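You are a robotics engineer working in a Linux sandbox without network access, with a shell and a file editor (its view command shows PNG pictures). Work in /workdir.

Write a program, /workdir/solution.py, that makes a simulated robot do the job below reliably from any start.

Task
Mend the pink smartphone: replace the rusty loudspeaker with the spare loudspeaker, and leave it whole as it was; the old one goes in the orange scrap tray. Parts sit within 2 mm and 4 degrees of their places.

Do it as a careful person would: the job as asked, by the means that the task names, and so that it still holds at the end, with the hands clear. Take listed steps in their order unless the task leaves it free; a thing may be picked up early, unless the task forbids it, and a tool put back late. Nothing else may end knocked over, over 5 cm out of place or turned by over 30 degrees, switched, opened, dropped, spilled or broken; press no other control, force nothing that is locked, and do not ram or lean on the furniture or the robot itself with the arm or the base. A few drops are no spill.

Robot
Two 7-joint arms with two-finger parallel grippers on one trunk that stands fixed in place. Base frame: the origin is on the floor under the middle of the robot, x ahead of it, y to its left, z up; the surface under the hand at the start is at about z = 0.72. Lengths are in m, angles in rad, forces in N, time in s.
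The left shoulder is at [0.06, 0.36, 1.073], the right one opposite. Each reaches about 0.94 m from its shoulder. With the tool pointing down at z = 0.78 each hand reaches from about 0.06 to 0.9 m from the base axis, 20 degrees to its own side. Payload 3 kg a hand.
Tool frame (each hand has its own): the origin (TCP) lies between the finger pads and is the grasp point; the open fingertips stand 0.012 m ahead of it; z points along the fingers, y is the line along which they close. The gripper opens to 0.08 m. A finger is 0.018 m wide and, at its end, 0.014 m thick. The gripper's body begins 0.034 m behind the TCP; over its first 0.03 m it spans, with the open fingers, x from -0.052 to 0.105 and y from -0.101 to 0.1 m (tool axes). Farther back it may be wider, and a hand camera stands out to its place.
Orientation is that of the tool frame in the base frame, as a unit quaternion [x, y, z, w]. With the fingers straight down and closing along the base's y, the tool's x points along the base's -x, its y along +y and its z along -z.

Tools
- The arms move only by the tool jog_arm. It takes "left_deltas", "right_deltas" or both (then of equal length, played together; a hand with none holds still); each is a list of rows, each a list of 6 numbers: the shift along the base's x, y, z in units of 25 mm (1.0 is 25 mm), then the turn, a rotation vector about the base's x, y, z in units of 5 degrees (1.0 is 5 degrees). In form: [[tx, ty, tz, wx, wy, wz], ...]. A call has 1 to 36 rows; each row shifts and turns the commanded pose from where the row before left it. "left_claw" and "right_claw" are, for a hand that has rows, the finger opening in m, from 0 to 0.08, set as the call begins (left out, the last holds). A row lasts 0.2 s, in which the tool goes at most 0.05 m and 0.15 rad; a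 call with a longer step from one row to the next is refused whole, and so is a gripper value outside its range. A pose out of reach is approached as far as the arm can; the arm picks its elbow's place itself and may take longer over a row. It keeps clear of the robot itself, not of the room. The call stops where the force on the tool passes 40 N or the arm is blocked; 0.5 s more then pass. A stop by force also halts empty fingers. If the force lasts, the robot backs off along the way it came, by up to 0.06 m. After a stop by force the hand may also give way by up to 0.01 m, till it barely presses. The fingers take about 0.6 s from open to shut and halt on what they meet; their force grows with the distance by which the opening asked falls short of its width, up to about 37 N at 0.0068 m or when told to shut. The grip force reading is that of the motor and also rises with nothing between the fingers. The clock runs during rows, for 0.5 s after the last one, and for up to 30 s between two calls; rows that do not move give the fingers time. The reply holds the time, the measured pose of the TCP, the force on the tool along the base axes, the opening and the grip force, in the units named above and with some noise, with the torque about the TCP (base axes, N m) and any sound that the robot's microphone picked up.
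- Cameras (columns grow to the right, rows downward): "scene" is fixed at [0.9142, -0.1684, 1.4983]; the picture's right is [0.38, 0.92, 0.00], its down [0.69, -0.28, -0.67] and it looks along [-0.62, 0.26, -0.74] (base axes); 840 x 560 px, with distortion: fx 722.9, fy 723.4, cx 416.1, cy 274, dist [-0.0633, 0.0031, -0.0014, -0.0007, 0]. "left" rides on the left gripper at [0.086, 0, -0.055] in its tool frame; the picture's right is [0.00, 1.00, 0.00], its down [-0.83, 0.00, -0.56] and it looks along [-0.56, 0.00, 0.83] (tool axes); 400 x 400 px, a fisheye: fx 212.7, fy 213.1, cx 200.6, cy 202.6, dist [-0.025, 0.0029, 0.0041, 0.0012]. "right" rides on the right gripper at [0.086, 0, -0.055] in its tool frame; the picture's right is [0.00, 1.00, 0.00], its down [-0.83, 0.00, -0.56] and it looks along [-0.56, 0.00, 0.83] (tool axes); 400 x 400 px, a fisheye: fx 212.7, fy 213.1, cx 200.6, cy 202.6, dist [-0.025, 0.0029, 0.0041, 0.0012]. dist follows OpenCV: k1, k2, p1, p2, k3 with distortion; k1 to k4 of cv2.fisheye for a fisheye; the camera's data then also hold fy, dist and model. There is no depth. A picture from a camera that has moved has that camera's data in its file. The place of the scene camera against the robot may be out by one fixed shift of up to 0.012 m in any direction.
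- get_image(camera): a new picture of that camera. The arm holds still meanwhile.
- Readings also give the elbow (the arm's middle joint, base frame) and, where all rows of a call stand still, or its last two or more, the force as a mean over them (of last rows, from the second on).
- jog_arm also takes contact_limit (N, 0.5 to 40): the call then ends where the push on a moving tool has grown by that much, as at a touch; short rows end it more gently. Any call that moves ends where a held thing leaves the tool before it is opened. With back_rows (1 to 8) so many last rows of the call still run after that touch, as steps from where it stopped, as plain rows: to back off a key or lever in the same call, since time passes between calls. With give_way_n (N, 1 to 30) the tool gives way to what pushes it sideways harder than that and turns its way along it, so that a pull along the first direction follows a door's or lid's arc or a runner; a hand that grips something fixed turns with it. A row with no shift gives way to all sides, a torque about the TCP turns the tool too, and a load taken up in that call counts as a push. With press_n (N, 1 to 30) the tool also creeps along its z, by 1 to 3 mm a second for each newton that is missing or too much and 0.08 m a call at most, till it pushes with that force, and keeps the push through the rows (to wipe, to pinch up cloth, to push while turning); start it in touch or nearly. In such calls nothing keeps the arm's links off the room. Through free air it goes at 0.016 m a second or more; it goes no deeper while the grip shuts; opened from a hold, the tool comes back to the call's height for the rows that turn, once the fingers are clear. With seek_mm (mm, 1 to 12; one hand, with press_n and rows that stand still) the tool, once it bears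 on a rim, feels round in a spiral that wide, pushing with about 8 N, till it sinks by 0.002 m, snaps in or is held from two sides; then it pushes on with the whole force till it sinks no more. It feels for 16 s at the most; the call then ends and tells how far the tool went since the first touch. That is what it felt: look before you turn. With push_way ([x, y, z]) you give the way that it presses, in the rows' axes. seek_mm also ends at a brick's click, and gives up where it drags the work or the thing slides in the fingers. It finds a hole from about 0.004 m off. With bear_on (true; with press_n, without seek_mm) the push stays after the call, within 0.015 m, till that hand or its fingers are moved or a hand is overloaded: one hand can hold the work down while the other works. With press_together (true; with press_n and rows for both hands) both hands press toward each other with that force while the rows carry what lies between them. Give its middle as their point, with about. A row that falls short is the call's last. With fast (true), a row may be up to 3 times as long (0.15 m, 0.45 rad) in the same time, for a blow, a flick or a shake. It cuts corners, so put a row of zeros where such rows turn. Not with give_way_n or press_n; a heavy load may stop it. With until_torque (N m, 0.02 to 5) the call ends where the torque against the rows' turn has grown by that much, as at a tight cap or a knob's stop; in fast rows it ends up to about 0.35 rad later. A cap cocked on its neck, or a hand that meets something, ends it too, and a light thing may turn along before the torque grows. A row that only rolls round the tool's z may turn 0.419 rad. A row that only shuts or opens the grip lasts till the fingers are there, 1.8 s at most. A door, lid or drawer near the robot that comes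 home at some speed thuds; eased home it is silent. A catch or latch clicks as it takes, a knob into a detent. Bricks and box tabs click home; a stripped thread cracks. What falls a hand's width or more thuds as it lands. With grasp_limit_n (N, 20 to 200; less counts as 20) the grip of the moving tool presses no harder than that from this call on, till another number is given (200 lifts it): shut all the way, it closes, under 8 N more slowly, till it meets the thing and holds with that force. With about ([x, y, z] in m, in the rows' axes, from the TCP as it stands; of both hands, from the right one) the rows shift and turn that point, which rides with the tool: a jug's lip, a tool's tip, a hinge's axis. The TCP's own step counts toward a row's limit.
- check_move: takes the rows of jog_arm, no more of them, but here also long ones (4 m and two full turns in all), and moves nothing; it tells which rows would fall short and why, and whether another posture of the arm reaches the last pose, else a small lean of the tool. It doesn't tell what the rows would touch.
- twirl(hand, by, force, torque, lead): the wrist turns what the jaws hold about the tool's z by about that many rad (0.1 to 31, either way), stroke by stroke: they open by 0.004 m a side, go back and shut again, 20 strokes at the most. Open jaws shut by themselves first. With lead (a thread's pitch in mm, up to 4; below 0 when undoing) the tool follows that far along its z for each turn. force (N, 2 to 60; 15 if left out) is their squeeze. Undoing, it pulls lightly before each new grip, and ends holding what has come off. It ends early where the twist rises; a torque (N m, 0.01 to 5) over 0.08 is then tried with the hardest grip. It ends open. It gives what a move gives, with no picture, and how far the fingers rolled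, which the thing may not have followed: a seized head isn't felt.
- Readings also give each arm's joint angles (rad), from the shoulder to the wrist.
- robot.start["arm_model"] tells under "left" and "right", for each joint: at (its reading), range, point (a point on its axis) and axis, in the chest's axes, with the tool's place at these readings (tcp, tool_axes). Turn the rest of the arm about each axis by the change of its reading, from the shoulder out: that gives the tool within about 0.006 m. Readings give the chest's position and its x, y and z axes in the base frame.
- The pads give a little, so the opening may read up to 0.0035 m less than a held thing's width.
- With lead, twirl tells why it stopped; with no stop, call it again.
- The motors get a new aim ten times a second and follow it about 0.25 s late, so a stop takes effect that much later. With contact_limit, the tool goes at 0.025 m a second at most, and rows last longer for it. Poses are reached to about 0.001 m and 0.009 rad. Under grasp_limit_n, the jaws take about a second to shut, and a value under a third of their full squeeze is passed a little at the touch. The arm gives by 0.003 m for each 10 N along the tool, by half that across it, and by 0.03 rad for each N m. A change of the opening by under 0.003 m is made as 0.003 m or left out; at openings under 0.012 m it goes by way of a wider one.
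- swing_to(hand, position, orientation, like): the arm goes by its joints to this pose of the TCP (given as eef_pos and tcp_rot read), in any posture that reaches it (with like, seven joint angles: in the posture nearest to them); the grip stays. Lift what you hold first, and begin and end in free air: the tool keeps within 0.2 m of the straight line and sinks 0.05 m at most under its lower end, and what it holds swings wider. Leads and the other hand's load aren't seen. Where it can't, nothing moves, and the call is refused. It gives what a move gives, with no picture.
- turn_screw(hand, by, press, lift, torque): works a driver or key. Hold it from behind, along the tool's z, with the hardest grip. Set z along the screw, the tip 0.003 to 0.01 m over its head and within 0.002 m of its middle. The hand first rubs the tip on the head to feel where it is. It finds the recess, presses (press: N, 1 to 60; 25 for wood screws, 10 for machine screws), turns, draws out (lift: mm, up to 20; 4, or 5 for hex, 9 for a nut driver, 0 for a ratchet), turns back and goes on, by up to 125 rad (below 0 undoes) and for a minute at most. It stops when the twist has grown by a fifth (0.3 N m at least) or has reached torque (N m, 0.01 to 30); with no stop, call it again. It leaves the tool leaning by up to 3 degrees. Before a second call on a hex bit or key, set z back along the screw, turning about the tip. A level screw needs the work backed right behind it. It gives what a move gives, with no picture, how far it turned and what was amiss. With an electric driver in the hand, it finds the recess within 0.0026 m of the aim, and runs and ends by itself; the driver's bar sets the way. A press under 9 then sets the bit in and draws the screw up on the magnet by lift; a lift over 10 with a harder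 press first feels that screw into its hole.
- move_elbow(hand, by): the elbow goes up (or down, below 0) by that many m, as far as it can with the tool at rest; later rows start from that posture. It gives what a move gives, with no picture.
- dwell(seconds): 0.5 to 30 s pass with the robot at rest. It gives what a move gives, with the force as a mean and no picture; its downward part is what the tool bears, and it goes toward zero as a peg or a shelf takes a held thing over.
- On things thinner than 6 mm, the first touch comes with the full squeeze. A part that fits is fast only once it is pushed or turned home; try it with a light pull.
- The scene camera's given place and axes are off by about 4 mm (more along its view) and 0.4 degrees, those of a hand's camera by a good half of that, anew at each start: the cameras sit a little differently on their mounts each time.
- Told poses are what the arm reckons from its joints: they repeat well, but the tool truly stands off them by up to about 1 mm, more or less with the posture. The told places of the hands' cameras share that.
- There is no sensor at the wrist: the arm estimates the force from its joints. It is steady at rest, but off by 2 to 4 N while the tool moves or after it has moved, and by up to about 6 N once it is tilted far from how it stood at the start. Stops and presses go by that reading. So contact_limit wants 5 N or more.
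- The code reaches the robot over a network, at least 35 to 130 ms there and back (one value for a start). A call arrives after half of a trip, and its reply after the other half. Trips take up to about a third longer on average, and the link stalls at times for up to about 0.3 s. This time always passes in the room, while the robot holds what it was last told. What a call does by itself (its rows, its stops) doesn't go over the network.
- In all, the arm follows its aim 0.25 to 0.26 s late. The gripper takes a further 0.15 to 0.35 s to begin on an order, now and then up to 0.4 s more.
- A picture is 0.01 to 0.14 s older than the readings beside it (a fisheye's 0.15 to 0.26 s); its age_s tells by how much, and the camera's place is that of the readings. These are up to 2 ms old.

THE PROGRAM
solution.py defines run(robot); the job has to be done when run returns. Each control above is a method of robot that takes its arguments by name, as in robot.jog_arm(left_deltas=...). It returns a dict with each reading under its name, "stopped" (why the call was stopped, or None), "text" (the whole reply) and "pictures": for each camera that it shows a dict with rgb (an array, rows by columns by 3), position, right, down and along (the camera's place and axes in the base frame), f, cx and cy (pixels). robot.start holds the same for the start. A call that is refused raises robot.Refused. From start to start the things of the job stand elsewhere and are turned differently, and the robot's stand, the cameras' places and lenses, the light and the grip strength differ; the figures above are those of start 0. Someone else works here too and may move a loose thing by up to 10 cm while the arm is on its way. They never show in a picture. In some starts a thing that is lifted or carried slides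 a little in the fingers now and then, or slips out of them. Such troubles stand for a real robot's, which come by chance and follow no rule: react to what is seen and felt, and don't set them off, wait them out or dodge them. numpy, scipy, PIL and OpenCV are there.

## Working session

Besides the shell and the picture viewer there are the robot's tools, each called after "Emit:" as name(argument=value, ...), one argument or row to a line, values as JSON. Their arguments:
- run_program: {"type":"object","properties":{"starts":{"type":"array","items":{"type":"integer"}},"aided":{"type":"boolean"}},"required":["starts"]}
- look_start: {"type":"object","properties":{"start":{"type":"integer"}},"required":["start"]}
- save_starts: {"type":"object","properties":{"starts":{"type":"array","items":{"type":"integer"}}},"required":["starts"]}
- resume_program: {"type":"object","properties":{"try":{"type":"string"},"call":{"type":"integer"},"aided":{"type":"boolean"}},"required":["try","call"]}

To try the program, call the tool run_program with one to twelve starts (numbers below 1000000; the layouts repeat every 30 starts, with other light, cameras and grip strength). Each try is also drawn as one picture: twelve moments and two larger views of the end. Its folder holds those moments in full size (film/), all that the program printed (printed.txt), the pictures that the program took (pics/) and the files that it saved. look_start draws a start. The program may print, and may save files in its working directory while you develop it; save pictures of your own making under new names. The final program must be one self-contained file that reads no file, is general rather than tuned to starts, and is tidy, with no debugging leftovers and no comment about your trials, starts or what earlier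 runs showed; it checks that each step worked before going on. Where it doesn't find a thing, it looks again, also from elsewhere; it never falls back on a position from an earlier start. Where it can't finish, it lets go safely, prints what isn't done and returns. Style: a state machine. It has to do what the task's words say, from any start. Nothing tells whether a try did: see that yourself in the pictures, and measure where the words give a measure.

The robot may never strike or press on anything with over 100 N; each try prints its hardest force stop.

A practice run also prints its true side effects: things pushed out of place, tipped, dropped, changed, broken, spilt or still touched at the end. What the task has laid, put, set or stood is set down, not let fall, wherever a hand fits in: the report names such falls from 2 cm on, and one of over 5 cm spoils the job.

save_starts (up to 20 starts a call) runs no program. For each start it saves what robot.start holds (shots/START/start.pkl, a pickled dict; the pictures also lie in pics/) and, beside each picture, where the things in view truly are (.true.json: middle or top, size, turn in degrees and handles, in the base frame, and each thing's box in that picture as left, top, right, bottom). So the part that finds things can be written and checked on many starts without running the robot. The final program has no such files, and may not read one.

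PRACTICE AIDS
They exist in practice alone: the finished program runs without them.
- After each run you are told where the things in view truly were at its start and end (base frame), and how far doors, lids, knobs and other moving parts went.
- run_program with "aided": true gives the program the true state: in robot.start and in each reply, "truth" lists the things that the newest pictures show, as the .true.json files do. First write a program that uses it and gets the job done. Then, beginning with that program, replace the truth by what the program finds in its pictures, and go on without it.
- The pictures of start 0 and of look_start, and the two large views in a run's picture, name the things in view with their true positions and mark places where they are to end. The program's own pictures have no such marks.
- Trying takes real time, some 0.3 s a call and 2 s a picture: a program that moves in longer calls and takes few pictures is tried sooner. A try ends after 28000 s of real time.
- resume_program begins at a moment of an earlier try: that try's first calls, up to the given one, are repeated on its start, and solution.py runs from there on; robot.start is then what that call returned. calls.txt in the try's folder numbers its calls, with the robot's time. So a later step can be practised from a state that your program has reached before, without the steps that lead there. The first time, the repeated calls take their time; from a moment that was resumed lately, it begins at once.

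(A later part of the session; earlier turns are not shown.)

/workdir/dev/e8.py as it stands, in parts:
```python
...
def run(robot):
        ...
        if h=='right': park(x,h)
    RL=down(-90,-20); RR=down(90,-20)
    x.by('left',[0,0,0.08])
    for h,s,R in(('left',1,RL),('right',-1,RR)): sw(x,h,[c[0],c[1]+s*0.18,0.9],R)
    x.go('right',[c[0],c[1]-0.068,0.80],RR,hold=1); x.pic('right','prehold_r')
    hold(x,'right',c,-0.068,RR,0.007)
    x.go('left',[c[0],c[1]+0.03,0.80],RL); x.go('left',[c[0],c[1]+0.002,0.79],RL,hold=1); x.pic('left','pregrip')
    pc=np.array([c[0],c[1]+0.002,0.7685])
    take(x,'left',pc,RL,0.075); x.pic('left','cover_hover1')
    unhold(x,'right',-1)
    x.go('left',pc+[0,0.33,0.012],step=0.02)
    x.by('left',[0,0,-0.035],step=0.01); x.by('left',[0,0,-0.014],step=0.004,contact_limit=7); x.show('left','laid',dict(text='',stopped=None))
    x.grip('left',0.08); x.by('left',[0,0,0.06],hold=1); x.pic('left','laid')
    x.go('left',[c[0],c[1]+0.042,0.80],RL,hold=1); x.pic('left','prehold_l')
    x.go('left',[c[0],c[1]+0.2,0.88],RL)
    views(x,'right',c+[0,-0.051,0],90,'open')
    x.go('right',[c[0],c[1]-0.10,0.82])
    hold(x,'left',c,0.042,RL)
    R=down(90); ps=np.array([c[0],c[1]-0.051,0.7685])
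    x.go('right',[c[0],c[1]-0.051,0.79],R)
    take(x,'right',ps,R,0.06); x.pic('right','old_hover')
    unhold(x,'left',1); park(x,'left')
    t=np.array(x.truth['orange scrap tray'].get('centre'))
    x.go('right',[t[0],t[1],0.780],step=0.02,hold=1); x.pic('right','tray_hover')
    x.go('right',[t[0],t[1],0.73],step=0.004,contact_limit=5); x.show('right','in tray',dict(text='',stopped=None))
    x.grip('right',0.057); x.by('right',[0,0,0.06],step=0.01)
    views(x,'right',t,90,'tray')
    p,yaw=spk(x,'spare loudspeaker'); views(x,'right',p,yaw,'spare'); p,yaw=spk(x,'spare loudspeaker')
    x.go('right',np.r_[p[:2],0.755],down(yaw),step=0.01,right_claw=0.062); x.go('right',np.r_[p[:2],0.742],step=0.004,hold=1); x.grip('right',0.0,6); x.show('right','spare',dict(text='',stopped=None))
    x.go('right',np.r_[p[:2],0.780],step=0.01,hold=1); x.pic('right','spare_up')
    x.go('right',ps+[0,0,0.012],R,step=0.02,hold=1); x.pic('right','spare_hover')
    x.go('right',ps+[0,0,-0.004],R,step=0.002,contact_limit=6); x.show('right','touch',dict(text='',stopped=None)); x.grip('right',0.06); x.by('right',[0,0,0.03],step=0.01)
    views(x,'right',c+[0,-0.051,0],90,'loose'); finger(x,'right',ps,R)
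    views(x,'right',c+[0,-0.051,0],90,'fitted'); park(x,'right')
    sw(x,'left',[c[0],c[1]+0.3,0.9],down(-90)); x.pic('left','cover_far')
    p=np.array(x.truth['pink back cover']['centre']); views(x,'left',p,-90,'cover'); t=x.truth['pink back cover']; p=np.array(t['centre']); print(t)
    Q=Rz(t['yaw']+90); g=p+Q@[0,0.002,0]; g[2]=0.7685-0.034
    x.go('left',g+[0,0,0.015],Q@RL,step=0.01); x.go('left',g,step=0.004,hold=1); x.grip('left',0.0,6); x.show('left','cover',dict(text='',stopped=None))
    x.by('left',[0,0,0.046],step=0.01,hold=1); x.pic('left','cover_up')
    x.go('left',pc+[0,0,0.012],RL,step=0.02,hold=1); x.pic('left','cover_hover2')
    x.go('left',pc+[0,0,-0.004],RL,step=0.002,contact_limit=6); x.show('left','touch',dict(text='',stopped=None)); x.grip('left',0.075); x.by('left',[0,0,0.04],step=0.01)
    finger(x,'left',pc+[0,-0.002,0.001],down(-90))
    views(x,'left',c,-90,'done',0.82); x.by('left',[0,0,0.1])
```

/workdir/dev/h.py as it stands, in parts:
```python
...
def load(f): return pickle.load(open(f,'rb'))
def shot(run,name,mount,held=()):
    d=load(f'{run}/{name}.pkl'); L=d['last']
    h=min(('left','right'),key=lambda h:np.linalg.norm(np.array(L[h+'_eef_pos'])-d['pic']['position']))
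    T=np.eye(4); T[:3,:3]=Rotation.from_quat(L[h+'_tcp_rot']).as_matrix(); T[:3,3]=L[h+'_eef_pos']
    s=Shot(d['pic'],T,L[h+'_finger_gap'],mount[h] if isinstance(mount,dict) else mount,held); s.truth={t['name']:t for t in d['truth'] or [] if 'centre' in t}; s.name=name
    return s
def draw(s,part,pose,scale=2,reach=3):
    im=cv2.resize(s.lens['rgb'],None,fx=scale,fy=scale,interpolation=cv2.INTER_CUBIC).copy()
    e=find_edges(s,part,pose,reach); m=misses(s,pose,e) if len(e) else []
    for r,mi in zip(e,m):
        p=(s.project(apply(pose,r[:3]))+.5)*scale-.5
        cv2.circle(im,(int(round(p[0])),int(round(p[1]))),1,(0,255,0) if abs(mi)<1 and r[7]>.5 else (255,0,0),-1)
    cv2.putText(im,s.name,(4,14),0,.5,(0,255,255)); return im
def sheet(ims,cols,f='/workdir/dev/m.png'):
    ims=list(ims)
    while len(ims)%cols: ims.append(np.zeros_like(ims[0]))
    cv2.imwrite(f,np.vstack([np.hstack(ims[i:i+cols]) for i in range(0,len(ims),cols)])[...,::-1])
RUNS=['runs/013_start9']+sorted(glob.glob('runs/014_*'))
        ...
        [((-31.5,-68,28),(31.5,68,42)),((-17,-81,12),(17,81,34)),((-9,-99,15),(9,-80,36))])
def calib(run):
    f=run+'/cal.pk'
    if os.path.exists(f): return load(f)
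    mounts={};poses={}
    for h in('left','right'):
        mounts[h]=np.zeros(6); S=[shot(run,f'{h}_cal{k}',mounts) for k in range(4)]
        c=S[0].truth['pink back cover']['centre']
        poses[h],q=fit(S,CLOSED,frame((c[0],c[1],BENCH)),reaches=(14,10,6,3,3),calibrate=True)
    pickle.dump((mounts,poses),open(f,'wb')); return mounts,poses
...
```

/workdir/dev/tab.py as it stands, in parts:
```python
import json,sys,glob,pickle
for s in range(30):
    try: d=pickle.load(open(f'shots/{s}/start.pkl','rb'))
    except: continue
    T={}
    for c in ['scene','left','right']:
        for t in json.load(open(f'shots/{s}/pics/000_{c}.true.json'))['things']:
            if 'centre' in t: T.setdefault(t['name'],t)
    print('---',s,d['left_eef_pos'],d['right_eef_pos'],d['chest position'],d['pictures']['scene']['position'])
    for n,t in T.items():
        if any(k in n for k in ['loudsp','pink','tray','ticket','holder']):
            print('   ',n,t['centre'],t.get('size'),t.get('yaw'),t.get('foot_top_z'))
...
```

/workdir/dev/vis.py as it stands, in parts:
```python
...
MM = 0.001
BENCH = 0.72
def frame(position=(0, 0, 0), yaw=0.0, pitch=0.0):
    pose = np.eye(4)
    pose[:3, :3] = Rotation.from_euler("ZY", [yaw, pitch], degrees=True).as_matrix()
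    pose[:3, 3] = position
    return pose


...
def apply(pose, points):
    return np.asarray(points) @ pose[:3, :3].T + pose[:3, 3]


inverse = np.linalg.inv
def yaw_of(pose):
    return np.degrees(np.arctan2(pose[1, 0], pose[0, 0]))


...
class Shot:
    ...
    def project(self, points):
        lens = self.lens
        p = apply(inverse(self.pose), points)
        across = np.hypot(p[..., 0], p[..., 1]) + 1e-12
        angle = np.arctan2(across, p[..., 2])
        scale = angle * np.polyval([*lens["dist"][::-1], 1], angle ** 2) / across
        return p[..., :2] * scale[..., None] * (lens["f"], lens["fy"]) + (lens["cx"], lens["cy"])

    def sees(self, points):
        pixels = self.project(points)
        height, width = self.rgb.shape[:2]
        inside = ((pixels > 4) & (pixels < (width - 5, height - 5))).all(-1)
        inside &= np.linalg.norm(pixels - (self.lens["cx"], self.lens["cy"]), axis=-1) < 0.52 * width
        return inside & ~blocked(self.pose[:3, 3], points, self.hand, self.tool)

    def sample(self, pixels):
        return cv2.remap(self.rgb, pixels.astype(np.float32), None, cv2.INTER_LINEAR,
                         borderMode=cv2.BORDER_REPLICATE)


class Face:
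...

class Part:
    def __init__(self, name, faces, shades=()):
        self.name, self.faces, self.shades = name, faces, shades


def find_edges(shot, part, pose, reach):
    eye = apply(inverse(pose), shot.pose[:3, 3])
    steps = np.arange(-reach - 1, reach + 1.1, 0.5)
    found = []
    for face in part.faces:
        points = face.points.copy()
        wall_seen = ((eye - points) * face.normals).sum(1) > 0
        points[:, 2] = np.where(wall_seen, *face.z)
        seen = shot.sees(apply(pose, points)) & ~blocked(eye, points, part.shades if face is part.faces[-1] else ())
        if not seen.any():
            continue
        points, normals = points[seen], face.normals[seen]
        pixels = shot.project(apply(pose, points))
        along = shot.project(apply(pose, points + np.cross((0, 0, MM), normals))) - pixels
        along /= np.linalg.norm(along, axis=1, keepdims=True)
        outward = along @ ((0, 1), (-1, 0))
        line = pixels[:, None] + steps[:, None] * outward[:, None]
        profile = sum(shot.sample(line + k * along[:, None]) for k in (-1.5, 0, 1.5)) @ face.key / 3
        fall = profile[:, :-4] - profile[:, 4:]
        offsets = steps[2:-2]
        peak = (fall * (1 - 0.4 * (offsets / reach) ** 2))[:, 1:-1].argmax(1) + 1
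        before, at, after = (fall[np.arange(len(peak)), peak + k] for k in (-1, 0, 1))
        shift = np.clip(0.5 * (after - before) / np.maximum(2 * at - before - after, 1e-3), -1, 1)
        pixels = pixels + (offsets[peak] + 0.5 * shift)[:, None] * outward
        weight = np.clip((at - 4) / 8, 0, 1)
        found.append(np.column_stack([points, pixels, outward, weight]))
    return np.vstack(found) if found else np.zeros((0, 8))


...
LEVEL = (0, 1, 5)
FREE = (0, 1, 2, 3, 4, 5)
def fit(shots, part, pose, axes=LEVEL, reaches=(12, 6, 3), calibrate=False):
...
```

View /workdir/dev/m.png

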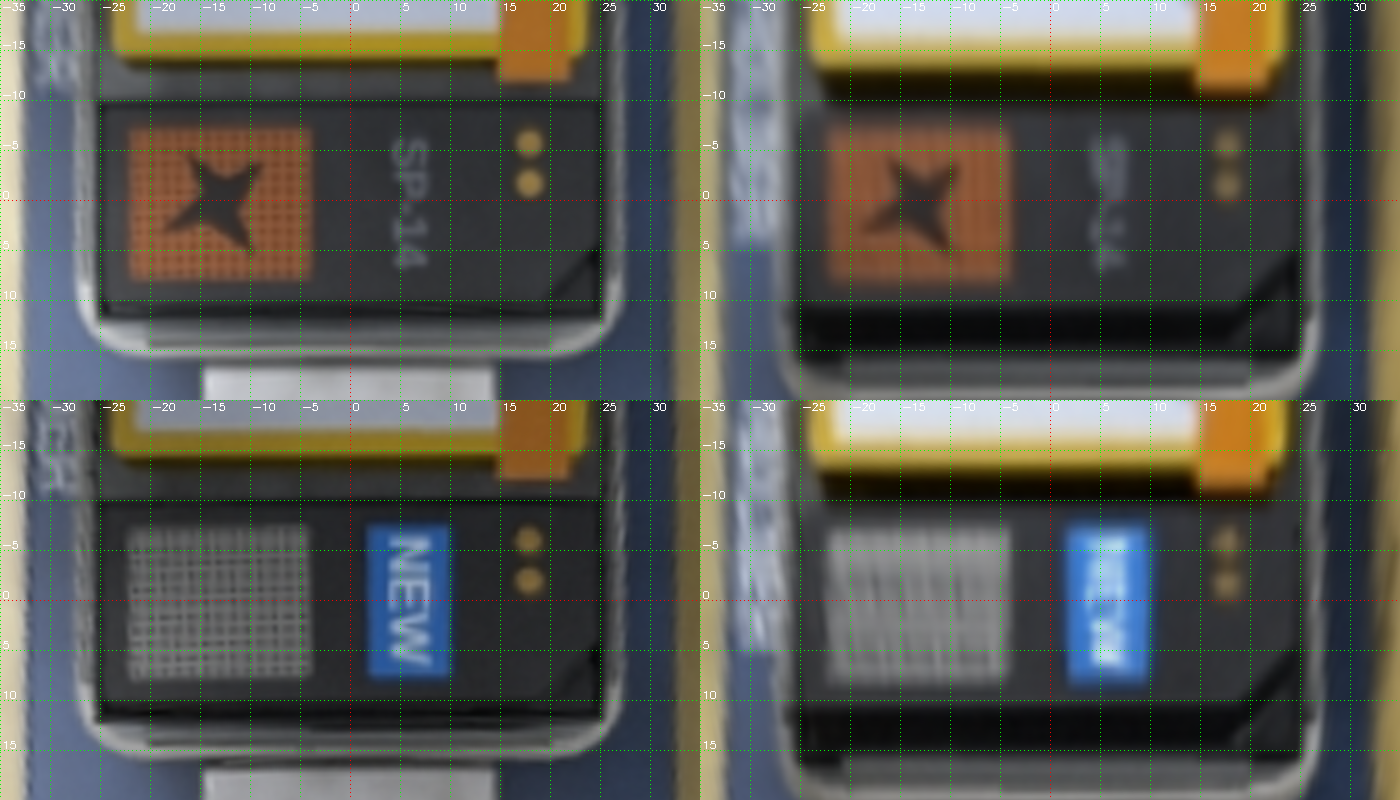

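```bash
cd /workdir; python3 -c "import cv2,scipy,numpy,sys; print(cv2.__version__,scipy.__version__,numpy.__version__,sys.version)"; nproc; python3 - <<'E'
s=open('dev/vis.py').read()
a=s.index('class Part:'); b=s.index('def find_edges')
s=s[:a]+'''WOOD = (200, 175, 105)
OPPONENT = np.array([[0.2, 0.2, 0.2], [1.0, -1.0, 0.0], [0.35, 0.35, -0.7]], np.float32)


class Part:
    def __init__(self, name, top, grain, paint, faces, shades=()):
        self.name, self.top, self.grain = name, top * MM, grain * MM
        self.faces, self.shades = faces, shades
        (_, half_x), (_, half_y), _ = paint[0]
        self.radius = np.hypot(half_x, half_y) * MM
        x, y = np.meshgrid(*(np.arange(-(h // grain), h // grain + 1) * grain for h in (half_x, half_y)))
        picture = np.zeros((*x.shape, 3), np.float32)
        for (x0, x1), (y0, y1), colour in paint:
            share = (np.clip(np.minimum(x - x0, x1 - x) / grain + 0.5, 0, 1)
                     * np.clip(np.minimum(y - y0, y1 - y) / grain + 0.5, 0, 1))
            picture += (colour - picture) * (share[..., None] if picture.any() else 1)
        self.template = cv2.GaussianBlur(picture, (0, 0), 0.8) @ OPPONENT.T


def top_view(shot, centre, radius, height, grain):
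    span = np.arange(-int(radius / grain), int(radius / grain) + 1) * grain
    points = np.stack(np.broadcast_arrays(centre[0] + span, centre[1] + span[:, None], height), -1)
    return shot.sample(shot.project(points)), shot.sees(points)


def match(shot, part, centre, radius, levels=(0,), count=1):
    found = []
    for level in np.array(levels) * MM + BENCH:
        colours, seen = top_view(shot, centre, radius + part.radius, level + part.top, part.grain)
        if not seen.any():
            continue
        colours[~seen] = np.median(colours[seen], axis=0)
        view, middle = colours @ OPPONENT.T, len(colours) // 2
        for yaw in range(0, 360, 8):
            turn = cv2.getRotationMatrix2D((middle, middle), yaw, 1)
            turned = cv2.warpAffine(view, turn, view.shape[:2], borderMode=cv2.BORDER_REPLICATE)
            scores = cv2.matchTemplate(turned, part.template, cv2.TM_CCOEFF_NORMED)
            for _ in range(count):
                _, score, _, spot = cv2.minMaxLoc(scores)
                shift = (np.array(spot) - np.array(scores.shape[::-1]) // 2) * part.grain
                if np.linalg.norm(shift) < radius:
                    found.append((score, frame((*centre[:2], level), yaw) @ frame((*shift, 0))))
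                cv2.circle(scores, spot, int(part.radius / part.grain), -1, -1)
    best = []
    for score, pose in sorted(found, key=lambda hit: -hit[0]):
        if len(best) < count and all(np.linalg.norm((pose - other)[:2, 3]) > part.radius for _, other in best):
            best.append((score, pose))
    return best


'''+s[b:]
s+='''

BRIGHT, PINK, ORANGE, NAVY = (0.33, 0.33, 0.33), (1, -1.5, 0.5), (1, -0.4, -0.6), (-0.7, -0.3, 0.4)
BLACK, STEEL, GOLD = (50, 50, 53), (170, 170, 170), (170, 130, 60)
PLATE = Face((-42, 42), (-95, 95), (2.2, 12), NAVY, 7)
ON_PLATE = [((-31.5, -68, 28), (31.5, 68, 42)), ((-17, -81, 12), (17, 81, 34)), ((-9, -99, 15), (9, -80, 36))]
HOLDER_PAINT = [((-54, 54), (-107, 107), WOOD), ((-38, 38), (-87, 87), (62, 80, 115)), ((-15, 15), (-78, 78), STEEL)]
COVER_PAINT = [((-30, 30), (-66, 66), (205, 115, 155)), ((9, 23), (45, 59), BLACK)]
SPEAKER_PAINT = [((-29, 29), (-14, 14), (170, 150, 100)), ((-25, 25), (-10, 10), BLACK), ((16.6, 19.4), (0.3, 7.1), GOLD)]
PADS = Face((16.6, 19.4), (0.3, 7.1), (5.5, 5.5), ORANGE, 1.2, 1.5)
CLOSED = Part("closed phone", 38, 3, HOLDER_PAINT + COVER_PAINT,
              [Face((-30.1, 30.1), (-65.8, 65.8), (34.3, 40.8), PINK, 9), PLATE], ON_PLATE)
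OPEN = Part("open phone", 36, 3, HOLDER_PAINT + [((-29, 29), (-65, 65), BLACK), ((-24, 24), (-36, 25), (185, 150, 40)),
                                                 ((-21.5, 15), (-33, 22), (205, 205, 220)), ((-19, 16), (31, 48), STEEL)],
            [PLATE], ON_PLATE)
COVER = Part("cover", 7, 2, [((-39, 39), (-75, 75), (170, 150, 100))] + COVER_PAINT,
             [Face((-30.1, 30.1), (-65.8, 65.8), (0.3, 6.8), PINK, 9)])
TRAY = Part("tray", 20, 3, [((-67, 67), (-57, 57), WOOD), ((-54, 54), (-44, 44), (190, 85, 35))],
            [Face((-55, 55), (-45, 45), (0, 24), (1, -1.1, 0), 8, 3)])
SPARE = Part("spare loudspeaker", 5.5, 1.25, SPEAKER_PAINT + [((-22, -4), (-7.5, 7.5), (130, 130, 132)), ((1.7, 9.9), (-7.5, 7.5), (80, 140, 215))],
             [Face((-22, -4), (-7.5, 7.5), (5.5, 5.5), BRIGHT, 1.5, 1.5), Face((1.7, 9.9), (-7.5, 7.5), (5.5, 5.5), (0, 0, 1), 1.5, 1.5), PADS])
OLD = Part("rusty loudspeaker", 5.5, 1.25, SPEAKER_PAINT + [((-22, -4), (-7.5, 7.5), (160, 90, 55)), ((-17, -9), (-3, 3), (80, 60, 53))],
           [Face((-22, -4), (-7.5, 7.5), (5.5, 5.5), ORANGE, 1.5, 1.5), PADS])
'''
open('dev/vis.py','w').write(s)
s=open('dev/h.py').read()
a=s.index('PINK=(1'); b=s.index('def calib'); open('dev/h.py','w').write(s[:a]+s[b:]+'''
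import json
def start_shot(n,h):
    d=load(f'/workdir/shots/{n}/start.pkl'); T=np.eye(4); T[:3,:3]=Rotation.from_quat(d[h+'_tcp_rot']).as_matrix(); T[:3,3]=d[h+'_eef_pos']
    s=Shot(d['pictures'][h],T,d[h+'_finger_gap'],np.zeros(6)); s.name=f'{n}{h}'; s.truth={}
    for c in ('left','right','scene'):
        j=json.load(open(f'/workdir/shots/{n}/pics/000_{c}.true.json')); j=j if isinstance(j,list) else j.get('things',j)
        s.truth.update({t['name']:t for t in j if 'centre' in t})
    return s
def wrap(a): return (a+180)%360-180
''')
E
cat > dev/t4.py <<'E'
from h import *
import time
from multiprocessing import Pool
cv2.setNumThreads(1)
def job(a):
    s=start_shot(*a); out=[]
    for part,name,lev in((CLOSED,'pink back cover',0),(TRAY,'orange scrap tray',0),(SPARE,'spare loudspeaker',8),(OLD,None,0),(COVER,None,0)):
        t0=time.time(); r=match(s,part,s.tool[:2,3]-(.05,0),0.33,(lev,),3); dt=time.time()-t0
        t=s.truth.get(name); vis=t is not None and s.sees(np.array(t['centre'])+np.array([[1,1,0],[1,-1,0],[-1,1,0],[-1,-1,0]])*.02).all() and np.linalg.norm(t['centre'][:2]-s.tool[:2,3]+(.05,0))<.31
        if part in(OLD,COVER): 
            c=s.truth['pink back cover']['centre']; out.append((part.name,s.name,None,0,max([sc for sc,p in r if part is OLD or np.linalg.norm(p[:2,3]-c[:2])>.05]),0,0,dt)); continue
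        if not vis: continue
        hit=[(i,sc,p) for i,(sc,p) in enumerate(r) if np.linalg.norm(p[:2,3]-t['centre'][:2])<.025]
        fp=max([sc for sc,p in r if np.linalg.norm(p[:2,3]-t['centre'][:2])>=.025],default=0)
        if hit: i,sc,p=hit[0]; out.append((part.name,s.name,i,sc,fp,np.linalg.norm(p[:2,3]-t['centre'][:2])*1e3,wrap(yaw_of(p)-t['yaw']-90),dt))
        else: out.append((part.name,s.name,-1,0,fp,0,0,dt))
    return out
if __name__=='__main__':
    R=sum(Pool().map(job,[(n,h) for n in sorted(map(int,os.listdir('shots'))) for h in('left','right')]),[])
    for nm in sorted({r[0] for r in R}):
        A=[r for r in R if r[0]==nm]; a=np.array([r[3:] for r in A])
        print(nm,len(A),'score pct',np.percentile(a[:,0],[0,10,50]).round(2),'fp',np.percentile(a[:,1],[50,90,100]).round(2),'err',np.percentile(a[:,2],[50,100]).round(1),'t %.1f'%a[:,4].mean(),'bad',[(r[1],r[2],round(r[3],2),round(r[4],2),round(r[6])) for r in A if r[2] not in(0,None) or (abs(r[6])>15 and nm!='tray')])
E
time python3 dev/t4.py
```

```text
4.12.0 1.16.1 2.3.5 3.13.15 (main, Aug  5 2026, 12:25:43) [GCC 15.3.0]
2
closed phone 61 score pct [0.56 0.64 0.7 ] fp [0.34 0.38 0.39] err [ 7.2 24.1] t 0.7 bad [('2right', 0, 0.67, 0.24, -176), ('13right', 0, 0.66, 0.23, 176), ('32right', 0, 0.69, 0.24, 176), ('37right', 0, 0.67, 0.23, 176), ('39right', 0, 0.61, 0.23, 176), ('42right', 0, 0.64, 0.23, -176), ('43right', 0, 0.62, 0.22, 176)]
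cover 80 score pct [0. 0. 0.] fp [0.36 0.39 0.5 ] err [0. 0.] t 1.1 bad []
rusty loudspeaker 80 score pct [0. 0. 0.] fp [0.56 0.58 0.62] err [0. 0.] t 2.8 bad []
spare loudspeaker 38 score pct [0.71 0.75 0.86] fp [0.52 0.56 0.58] err [3.2 8.1] t 2.9 bad []
tray 32 score pct [0.73 0.78 0.81] fp [0.35 0.4  0.42] err [ 2.4 16.8] t 0.8 bad []
real	5m35.860s
user	10m15.970s
sys	0m47.560s
```

```bash
cd /workdir; cat > dev/t5.py <<'E'
from h import *
def eul(P): return Rotation.from_matrix(P[:3,:3]).as_euler('ZYX',degrees=True)
def rep(P,t): 
    return f"{((P[:3,3]-(*t['centre'][:2],t['foot_top_z'][0]))*1e3).round(1)} {np.r_[wrap(eul(P)[0]-t['yaw']-90),eul(P)[1:]].round(1)}"
ims=[]
for part,name,tag in((SPARE,'spare loudspeaker','spare'),(SPARE,'spare loudspeaker','fitted'),(OLD,'rusty loudspeaker','tray'),(OLD,'rusty loudspeaker','open'),(COVER,'pink back cover','cover'),(TRAY,'orange scrap tray','tray')):
    for run in RUNS:
        m,H=calib(run); S=[shot(run,tag+k,m) for k in('_a','_b')]; t=S[0].truth.get(name)
        if t is None or (part is OLD and tag=='tray' and run.endswith('34')): continue
        (sc,P),=match(S[0],part,np.array(t['centre'])+(.004,-.005,0),.02,(0,) if part is TRAY else (0,12,24,35))
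        P1,q1=fit(S[:1],part,P,LEVEL if part is TRAY else (0,1,2,5),(8,4))
        P2,q=fit(S,part,P1,LEVEL if part is TRAY else FREE,(8,4,3))
        P3,q3=fit(S,part,frame(P2[:3,3],yaw_of(P2)),(0,1,2,5),(3,))
        print(tag,run[9:],'sc %.2f'%sc,rep(P,t),'| 1:',rep(P1,t),'%.2f'%q1,'| free',rep(P2,t),'%.2f'%q,'| lev',rep(P3,t),'%.2f'%q3)
E
python3 dev/t5.py | sed 's/  */ /g; s/\[ /[/g'
```

```text
spare start9 sc 0.89 [-0.7 -0.2 4. ] [-4. 0. 0.] | 1: [-0.3 0.4 0.9] [0.4 0. 0. ] 1.00 | free [-0.3 0.6 -0.9] [0.8 0.9 0.4] 0.98 | lev [-0.2 0.5 -0.8] [0.4 0. 0. ] 0.98
spare start0 sc 0.93 [-0.3 -1.4 4. ] [3. 0. 0.] | 1: [0.3 -0.7 1.3] [0. 0. 0.] 1.00 | free [-0. 0.1 -1.1] [0.1 -1.5 5.8] 0.97 | lev [0. -0.6 -0.6] [0.3 0. 0. ] 0.91
spare start11 sc 0.90 [-0.4 -0.6 4. ] [-3. 0. 0.] | 1: [-0.2 0.3 1.1] [0.3 0. 0. ] 1.00 | free [-0.3 0.6 -1.4] [0.6 0.1 -0.1] 0.95 | lev [-0.3 0.6 -1.4] [0.6 0. 0. ] 0.94
spare start13 sc 0.89 [0.2 -0. 4. ] [-3. 0. 0.] | 1: [0. 0.9 0.3] [0.3 0. 0. ] 1.00 | free [0.1 0.7 0.2] [0.4 0.1 -2.1] 0.97 | lev [0.1 0.9 0.2] [0.4 0. 0. ] 0.97
spare start16 sc 0.94 [0.6 -2.1 4. ] [0. 0. 0.] | 1: [0.7 -1.2 0.6] [0.5 0. 0. ] 1.00 | free [0.7 -1. -1.1] [0.8 0.2 0.5] 0.98 | lev [0.7 -1. -1.1] [0.7 0. 0. ] 0.97
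spare start34 sc 0.93 [-1.2 -1.3 4. ] [4. 0. 0.] | 1: [-1. -0.7 1.4] [0.4 0. 0. ] 0.99 | free [-1.2 -0.6 -0.2] [0.7 -0.1 -2.3] 0.94 | lev [-1.1 -0.4 -0.1] [0.5 0. 0. ] 0.97
spare start6 sc 0.94 [-0.4 -0.6 4. ] [-3. 0. 0.] | 1: [0.1 -0.3 0.3] [-0.1 0. 0. ] 1.00 | free [0.2 -0.2 -1. ] [0.1 0.4 -0.4] 0.97 | lev [0.2 -0.2 -1. ] [-0. 0. 0.] 0.98
fitted start9 sc 0.60 [-1. 0. 0.] [-1. 0. 0.] | 1: [-0.4 -0. 1. ] [0.1 0. 0. ] 0.99 | free [-0.5 0.3 0.3] [0.4 1.3 3.2] 0.98 | lev [-0.5 -0. 0.5] [0.1 0. 0. ] 0.98
fitted start0 sc 0.61 [0.2 -1.3 1. ] [0. 0. 0.] | 1: [0.4 -0.7 1.2] [0.2 0. 0. ] 0.99 | free [0.3 -0.2 0.2] [0.4 1.3 3.7] 0.99 | lev [0.4 -0.6 0.5] [0.2 0. 0. ] 0.99
fitted start11 sc 0.62 [-1. 0. 0.] [0. 0. 0.] | 1: [-0.5 -0.1 1.4] [0.4 0. 0. ] 0.99 | free [-0.4 0.7 0.1] [0.5 0.6 6.7] 0.91 | lev [-0.4 -0. 0.7] [0.4 0. 0. ] 0.84
fitted start13 sc 0.60 [0.4 5.6 -10. ] [-8. 0. 0.] | 1: [0. 0.7 0.2] [1. 0. 0.] 0.99 | free [-0.1 1. -0.3] [1.2 0.7 1.8] 1.00 | lev [-0. 0.8 -0.2] [0.9 0. 0. ] 0.98
fitted start16 sc 0.61 [1.5 -1.2 0. ] [0. 0. 0.] | 1: [0.9 -1.1 0.9] [1. 0. 0.] 1.00 | free [0.6 -0.8 0.3] [1.3 1.4 2.2] 0.95 | lev [0.7 -1. 0.4] [0.9 0. 0. ] 0.97
fitted start34 sc 0.60 [-0.1 1.9 -5. ] [-8. 0. 0.] | 1: [-0.6 -0. 0.7] [1. 0. 0.] 0.99 | free [-0.4 0.2 -0.7] [1.1 -0. -0.6] 0.82 | lev [-0.4 0.3 -0.7] [1. 0. 0.] 0.83
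fitted start6 sc 0.61 [0.3 0. 0. ] [0. 0. 0.] | 1: [0.1 -0.1 0.5] [0.5 0. 0. ] 0.92 | free [0. 0.3 0.1] [0.8 1.3 3.7] 0.96 | lev [0.2 0. -0. ] [0.5 0. 0. ] 0.89
tray start9 sc 0.65 [0.2 0. -4. ] [0. 0. 0.] | 1: [0. -0.6 -0.6] [1.1 0. 0. ] 1.00 | free [-0. -0.5 -2.4] [1.1 -0. -1.1] 0.94 | lev [-0. -0.4 -2.4] [1.1 0. 0. ] 0.95
tray start0 sc 0.65 [1.5 1.3 -4. ] [0. 0. 0.] | 1: [1.5 0.2 -0.4] [0.5 0. 0. ] 1.00 | free [1.1 0.2 -1.9] [0.7 0.1 -2.7] 0.72 | lev [1.1 0.4 -1.9] [0.7 0. 0. ] 0.74
tray start11 sc 0.67 [0.3 1.3 -4. ] [0. 0. 0.] | 1: [0.3 1. -0.9] [1.2 0. 0. ] 1.00 | free [0.3 0.8 -1.7] [1.3 0.1 -3.5] 0.94 | lev [0.3 1.1 -1.5] [1. 0. 0.] 0.96
tray start13 sc 0.65 [0.2 1.3 -4. ] [0. 0. 0.] | 1: [0.1 0.8 -1.3] [0.7 0. 0. ] 1.00 | free [0.2 0.2 -0.1] [0.9 0.2 -5.1] 0.97 | lev [0.1 0.7 -0.5] [0.8 0. 0. ] 0.92
tray start16 sc 0.64 [1.5 0. -4. ] [0. 0. 0.] | 1: [0.9 -0.6 -0.7] [0.6 0. 0. ] 1.00 | free [0.8 -0.8 -1.2] [0.8 0.1 -3.3] 0.97 | lev [0.8 -0.5 -1.1] [0.7 0. 0. ] 0.97
tray start6 sc 0.66 [0.3 0. -4. ] [0. 0. 0.] | 1: [0.5 -0.4 -0.5] [0.4 0. 0. ] 1.00 | free [0.2 -0.7 -1. ] [0.8 0.4 -4.7] 0.97 | lev [0.2 -0.2 -1.3] [0.5 0. 0. ] 0.96
open start9 sc 0.58 [-1. 0. 1.] [0. 0. 0.] | 1: [-0.9 0.1 0.5] [0.8 0. 0. ] 1.00 | free [-1.2 0.3 -0.3] [1. 0.7 1. ] 0.99 | lev [-1.1 0.1 -0.1] [0.8 0. 0. ] 0.99
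open start0 sc 0.59 [0.2 -1.3 1. ] [0. 0. 0.] | 1: [0.4 -0.4 0.4] [0.7 0. 0. ] 1.00 | free [0.2 -0.2 -0. ] [0.9 1. 1.4] 0.95 | lev [0.3 -0.4 0.1] [0.5 0. 0. ] 0.95
open start11 sc 0.55 [0.3 0. 1. ] [0. 0. 0.] | 1: [0.1 0.7 0.8] [0.8 0. 0. ] 0.98 | free [0.3 1.4 -2.3] [1.2 0.8 2.4] 0.82 | lev [0.3 1.1 -2.1] [1.1 0. 0. ] 0.84
open start13 sc 0.54 [0.2 0. 1. ] [0. 0. 0.] | 1: [-0.2 0.7 0.4] [0.7 0. 0. ] 0.98 | free [-0.3 0.9 -0.3] [0.9 0.5 0.7] 0.98 | lev [-0.3 0.8 -0.2] [0.8 0. 0. ] 0.99
open start16 sc 0.54 [0.2 -1.2 1. ] [0. 0. 0.] | 1: [0. -0.5 0.1] [0.9 0. 0. ] 1.00 | free [-0.1 -0.5 -0.2] [0.9 0.9 0.1] 1.00 | lev [-0. -0.5 -0.1] [0.6 0. 0. ] 1.00
open start34 sc 0.55 [-1. 0. 1.] [0. 0. 0.] | 1: [-0.7 -0.2 0.8] [0.6 0. 0. ] 0.98 | free [-0.7 0.1 0.1] [0.8 0.9 2.3] 1.00 | lev [-0.7 -0.2 0.2] [0.6 0. 0. ] 1.00
open start6 sc 0.57 [0.3 -1.3 1. ] [0. 0. 0.] | 1: [0.3 -0.3 -0.3] [0.2 0. 0. ] 0.96 | free [0.2 -0.2 -0.3] [0.6 1. 0.7] 1.00 | lev [0.3 -0.5 -0.1] [-0.1 0. 0. ] 0.96
cover start9 sc 0.68 [0. 1. 0.] [0. 0. 0.] | 1: [0.4 0.6 -0.2] [0. 0. 0.] 0.97 | free [0.4 -0.4 -0.1] [0. 0.7 0.2] 0.92 | lev [0.4 -0.3 -0.2] [0. 0. 0.] 0.92
cover start0 sc 0.75 [0. 1. 0.] [0. 0. 0.] | 1: [-0.3 -0.5 0.3] [0.1 0. 0. ] 1.00 | free [-0.5 -1. 0.3] [0.1 0.2 0.9] 0.91 | lev [-0.7 -1.2 -0.8] [0.2 0. 0. ] 0.94
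cover start11 sc 0.79 [0. -1. 0.] [0. 0. 0.] | 1: [-0.3 -1.2 0.1] [-0.1 0. 0. ] 0.98 | free [-0.4 -1.9 0.2] [-0.1 0.1 0.4] 0.98 | lev [-0.4 -2. 0. ] [-0.1 0. 0. ] 0.96
cover start13 sc 0.74 [0. 1. 0.] [0. 0. 0.] | 1: [-0.2 -0.2 0.1] [0. 0. 0.] 0.99 | free [-0.2 -1.3 -0.2] [0. -0.1 0.5] 0.98 | lev [-0.2 -1.4 -0.4] [-0. 0. 0.] 0.95
cover start16 sc 0.62 [0. -1. 12.] [3. 0. 0.] | 1: [-0.1 -2.9 9.4] [2.1 0. 0. ] 0.57 | free [0.4 0.4 7.8] [0.5 -1.8 -6.1] 0.99 | lev [-0.1 1.5 9.7] [2.1 0. 0. ] 0.51
cover start34 sc 0.73 [-2. -1. 0.] [0. 0. 0.] | 1: [-0.4 -1. 0.3] [0.3 0. 0. ] 0.99 | free [-0.2 -1.3 0. ] [0.2 -0. 0.4] 0.97 | lev [-0.2 -1.4 -0.3] [0.2 0. 0. ] 0.97
cover start6 sc 0.69 [0. 1. 0.] [0. 0. 0.] | 1: [0.2 0.6 0.4] [0.7 0. 0. ] 0.99 | free [0.4 0.1 0.2] [0.8 -0.1 0.7] 0.97 | lev [0.5 -0. -0.5] [0.7 0. 0. ] 0.95
tray start9 sc 0.58 [0.6 0.8 0. ] [-176. 0. 0.] | 1: [0.2 0.1 0. ] [-179.9 0. 0. ] 0.50 | free [-1.2 0.2 0. ] [-179.9 0. 0. ] 0.50 | lev [-0.6 -0.2 -1.6] [-179.8 0. 0. ] 0.86
tray start0 sc 0.60 [1. 1. 0.] [0. 0. 0.] | 1: [1.9 0.5 0. ] [0.2 0. 0. ] 0.51 | free [0.9 0.6 0. ] [0.2 0. 0. ] 0.48 | lev [1.5 0.4 -1.2] [0.2 0. 0. ] 0.69
tray start11 sc 0.66 [1. 1. 0.] [0. 0. 0.] | 1: [-0.6 1. 0. ] [0.3 0. 0. ] 0.50 | free [0.5 1.1 0. ] [0.3 0. 0. ] 0.49 | lev [-0.1 0.7 -1.5] [0.3 0. 0. ] 0.86
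tray start13 sc 0.58 [0.6 0.8 0. ] [-176. 0. 0.] | 1: [-1.3 1.1 0. ] [-179.8 0. 0. ] 0.50 | free [-1.3 1.1 0. ] [-179.8 0. 0. ] 0.50 | lev [-0.5 0.8 -1.8] [-179.8 0. 0. ] 0.75
tray start16 sc 0.49 [-2.6 3.6 0. ] [-176. 0. 0.] | 1: [0.8 -1.1 0. ] [-179.8 0. 0. ] 0.50 | free [0.5 -1.3 0. ] [-179.7 0. 0. ] 0.49 | lev [0.1 -0.4 -1.4] [-179.8 0. 0. ] 0.72
tray start34 sc 0.72 [-2. 1. 0.] [0. 0. 0.] | 1: [-0.5 0.2 0. ] [0.1 0. 0. ] 0.50 | free [-1.5 0.2 0. ] [0.1 0. 0. ] 0.58 | lev [-1.1 0. -1.1] [0.1 0. 0. ] 0.86
tray start6 sc 0.63 [0.6 0.8 0. ] [-176. 0. 0.] | 1: [0.8 0.3 0. ] [-179.9 0. 0. ] 0.50 | free [-0.2 0.4 0. ] [-179.9 0. 0. ] 0.38 | lev [0.2 0.1 -1.4] [-180. 0. 0.] 0.86
```

```bash
cd /workdir; sed -i 's/(0.3, 7.1)/(0.6, 7.4)/g; s/(0, 24), (1, -1.1, 0)/(1, 22.6), (1, -1.1, 0)/' dev/vis.py; cat > dev/t6.py <<'E'
from h import *
def eul(P): return Rotation.from_matrix(P[:3,:3]).as_euler('ZYX',degrees=True)
def d6(A,B): D=inverse(A)@B; return f"{(D[:3,3]*1e3).round(1)} {eul(D).round(1)}"
FL=np.diag([-1.,1,-1,1])
GC=frame((0,.002,.0145),-90,-20)@FL; GS=frame((0,0,.0143),90)@FL
def box(G,lo,hi):
    c=apply(inverse(G),np.array([[x,y,z] for x in(lo[0],hi[0]) for y in(lo[1],hi[1]) for z in(lo[2],hi[2])])*MM)/MM; return [(c.min(0),c.max(0))]
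ims=[]
for part,G,h,tags in((COVER,GC,'left',('cover_hover1','cover_up','cover_hover2')),(SPARE,GS,'right',('spare_up','spare_hover')),(OLD,GS,'right',('old_hover','tray_hover'))):
    for run in RUNS:
        m,H=calib(run); line=run[9:]
        for tag in tags:
            s=shot(run,tag,m); E=s.tool@inverse(G)
            P,q=fit([s],part,E,FREE if part is COVER else (1,2,3),(8,4,3)); line+=f' | {tag} {d6(E,P)} {q:.2f}'
            im=draw(s,part,P,1)
            if tag in('cover_hover1','cover_hover2','spare_hover','old_hover'):
                PP=Part('p',0,3,HOLDER_PAINT,[PLATE],ON_PLATE+[((-32,-68,34),(32,68,56))]*(part is COVER))
                Q,q=fit([s],PP,H[h],LEVEL,(10,5,3)); line+=f' plate {d6(H[h],Q)} {q:.2f}'.replace(' 0. ]',']').replace(' 0.  0.','')
                s.lens=dict(s.lens,rgb=im); im=draw(s,PP,Q,1)
            if run.endswith(('t9','t11','t13')) and tag in('cover_hover1','cover_hover2','spare_up','spare_hover','old_hover'): ims.append(im[:340])
        print(line)
sheet(ims,5)
E
python3 dev/t6.py | sed 's/  */ /g; s/\[ /[/g'
```

```text
start9 | cover_hover1 [0.3 1.3 -0.4] [0.1 0. -0.3] 0.97 plate [-1.3 -0.6 ] [-0. ] 0.94 | cover_up [0.1 0.4 0.1] [-0.6 0.4 -0.6] 0.83 | cover_hover2 [-0. 1. -0.1] [-0. -0.3 -0. ] 0.93 plate [-1.4 -1.4 ] [0. 0. 0.] 0.99
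start0 | cover_hover1 [-0.1 -0.7 0.1] [-0.2 -0.1 -0.7] 1.00 plate [-1.1 -1.1 ] [-1. ] 0.90 | cover_up [-0.6 -0.7 -0.1] [0.1 0.1 -0.4] 1.00 | cover_hover2 [-0.4 -0.4 0. ] [0.3 -0.3 -0.3] 1.00 plate [-0.9 -1. ] [-1. ] 0.83
start11 | cover_hover1 [-0.8 -0.2 0.2] [-0. 0.1 -0.6] 1.00 plate [-0.6 -1.1 ] [-1.1 0. ] 0.61 | cover_up [-0.9 -0.5 -0.5] [0. 0.1 -0. ] 0.98 | cover_hover2 [-1.1 -0.5 -0.3] [0.2 -0. 0.1] 1.00 plate [-1.3 -1.5 ] [-1. ] 0.67
start13 | cover_hover1 [-0.2 -0.1 -0.3] [0.4 0.1 -0.3] 0.98 plate [-1.3 -1.1 ] [-0.3 0. ] 0.74 | cover_up [-0.2 -1.3 -0.2] [-0.2 0.1 -0.4] 0.97 | cover_hover2 [-0.5 -0.9 -0.2] [0.1 -0.3 -0.3] 0.98 plate [1.6 0. ] [1.8 0. ] 0.51
start16 | cover_hover1 [0. 0.5 -0.5] [0.3 0.1 -0.6] 1.00 plate [-0.3 -1.2 ] [-0.4 0. ] 0.96 | cover_up [-4. -2. -4.2] [-11.3 11. 0.1] 0.15 | cover_hover2 [-2.2 -0.2 3.7] [-0.2 0.7 -0.8] 0.02 plate [-2.5 6.5 ] [-2.2 0. ] 0.17
start34 | cover_hover1 [0.4 -0.8 0.1] [0.3 0.1 -0.1] 0.98 plate [-1. -2.2 ] [-1.1 0. ] 0.71 | cover_up [-0. -1.5 -0.1] [-0.1 -0.1 -0.5] 0.97 | cover_hover2 [0.9 -0.5 -0.2] [0.1 -0.3 -0.3] 1.00 plate [-0.8 -1.6 ] [-1.2 0. ] 0.69
start6 | cover_hover1 [0.6 0.6 -0.1] [0.4 0.2 -0.4] 1.00 plate [2.1 0.2] [1.4 0. ] 0.86 | cover_up [0.6 -0.1 0.2] [0.6 0.3 -0.3] 0.99 | cover_hover2 [0.8 0.2 0.2] [0.8 0.1 -0.1] 1.00 plate [0.1 -0.5 ] [0.1 0. ] 0.77
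start9 | spare_up [0. -0.8 1.8] [-0. 0. -2.] 0.77 | spare_hover [0. 0.5 0.6] [0. 0. -2.] 0.81 plate [-1.3 0. ] [0.7 0. ] 1.00
start0 | spare_up [-0. -5.5 4.7] [0. 0. -3.9] 0.70 | spare_hover [-0. -6. 4.9] [0. 0. -4.9] 0.67 plate [-0.4 0.4 ] [0.1 0. ] 1.00
start11 | spare_up [0. 1.6 0.9] [-0. 0. 1.] 0.93 | spare_hover [-0. 2.3 0.2] [0. 0. -1.4] 0.78 plate [-1.3 0.8 ] [-0.5 0. ] 1.00
start13 | spare_up [0. 8.6 -3.7] [0. 0. 0.4] 0.71 | spare_hover [-0. 6.2 -5.1] [0. 0. 0.1] 0.81 plate [-1.1 0.4 ] [0.1 0. ] 1.00
start16 | spare_up [0. -0. -0.1] [0. 0. -0.6] 0.91 | spare_hover [-0. -2.5 -0.9] [0. 0. -2.4] 0.88 plate [-0.9 -0. ] [0. 0. 0.] 1.00
start34 | spare_up [0. 2.6 -2.6] [0. 0. 0.6] 0.64 | spare_hover [0. 2.7 -5. ] [0. 0. -2.9] 0.77 plate [-0.6 0.2 ] [-0.1 0. ] 1.00
start6 | spare_up [-0. -0.1 0.8] [-0. 0. -1.4] 1.00 | spare_hover [0. -0.6 0.8] [0. 0. -2.4] 0.93 plate [0.1 -0.5 ] [0.1 0. ] 1.00
start9 | old_hover [-0. 1.7 -2.3] [0. 0. 1.5] 0.88 plate [-1.3 0.4 ] [0.7 0. ] 1.00 | tray_hover [0. 0.3 -1.6] [0. 0. -2.5] 0.88
start0 | old_hover [0. 0.5 -0.5] [0. 0. 1.4] 0.91 plate [-0.3 1.8 ] [0.2 0. ] 1.00 | tray_hover [-0. -0.1 -0.6] [0. 0. -1.8] 0.72
start11 | old_hover [0. 2.7 -0.9] [0. 0. 2.1] 0.91 plate [-1.4 0.6 ] [-0.3 0. ] 1.00 | tray_hover [0. 1.7 -1. ] [0. 0. -1.] 0.79
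start13 | old_hover [0. 6. -3.2] [0. 0. 4.7] 0.67 plate [-1. 0.4 ] [0. 0. 0.] 1.00 | tray_hover [-0. 9.5 -6.3] [0. 0. 2.8] 0.59
start16 | old_hover [0. 1.2 -1.4] [0. 0. 0.9] 0.91 plate [-1.6 1.2 ] [-0. ] 1.00 | tray_hover [-0. 0.8 -1.4] [0. 0. -2.] 0.86
start34 | old_hover [0. -5.3 2. ] [0. 0. -13.7] 0.53 plate [-0.4 0.3 ] [-0.2 0. ] 1.00 | tray_hover [-0. -11.4 7.5] [0. 0. -4.] 0.37
start6 | old_hover [-0. 2.5 -1.6] [0. 0. 2.6] 0.91 plate [-0.1 -0.3 ] [0. 0. 0.] 1.00 | tray_hover [0. 2. -1.8] [0. 0. -1.1] 0.95
```

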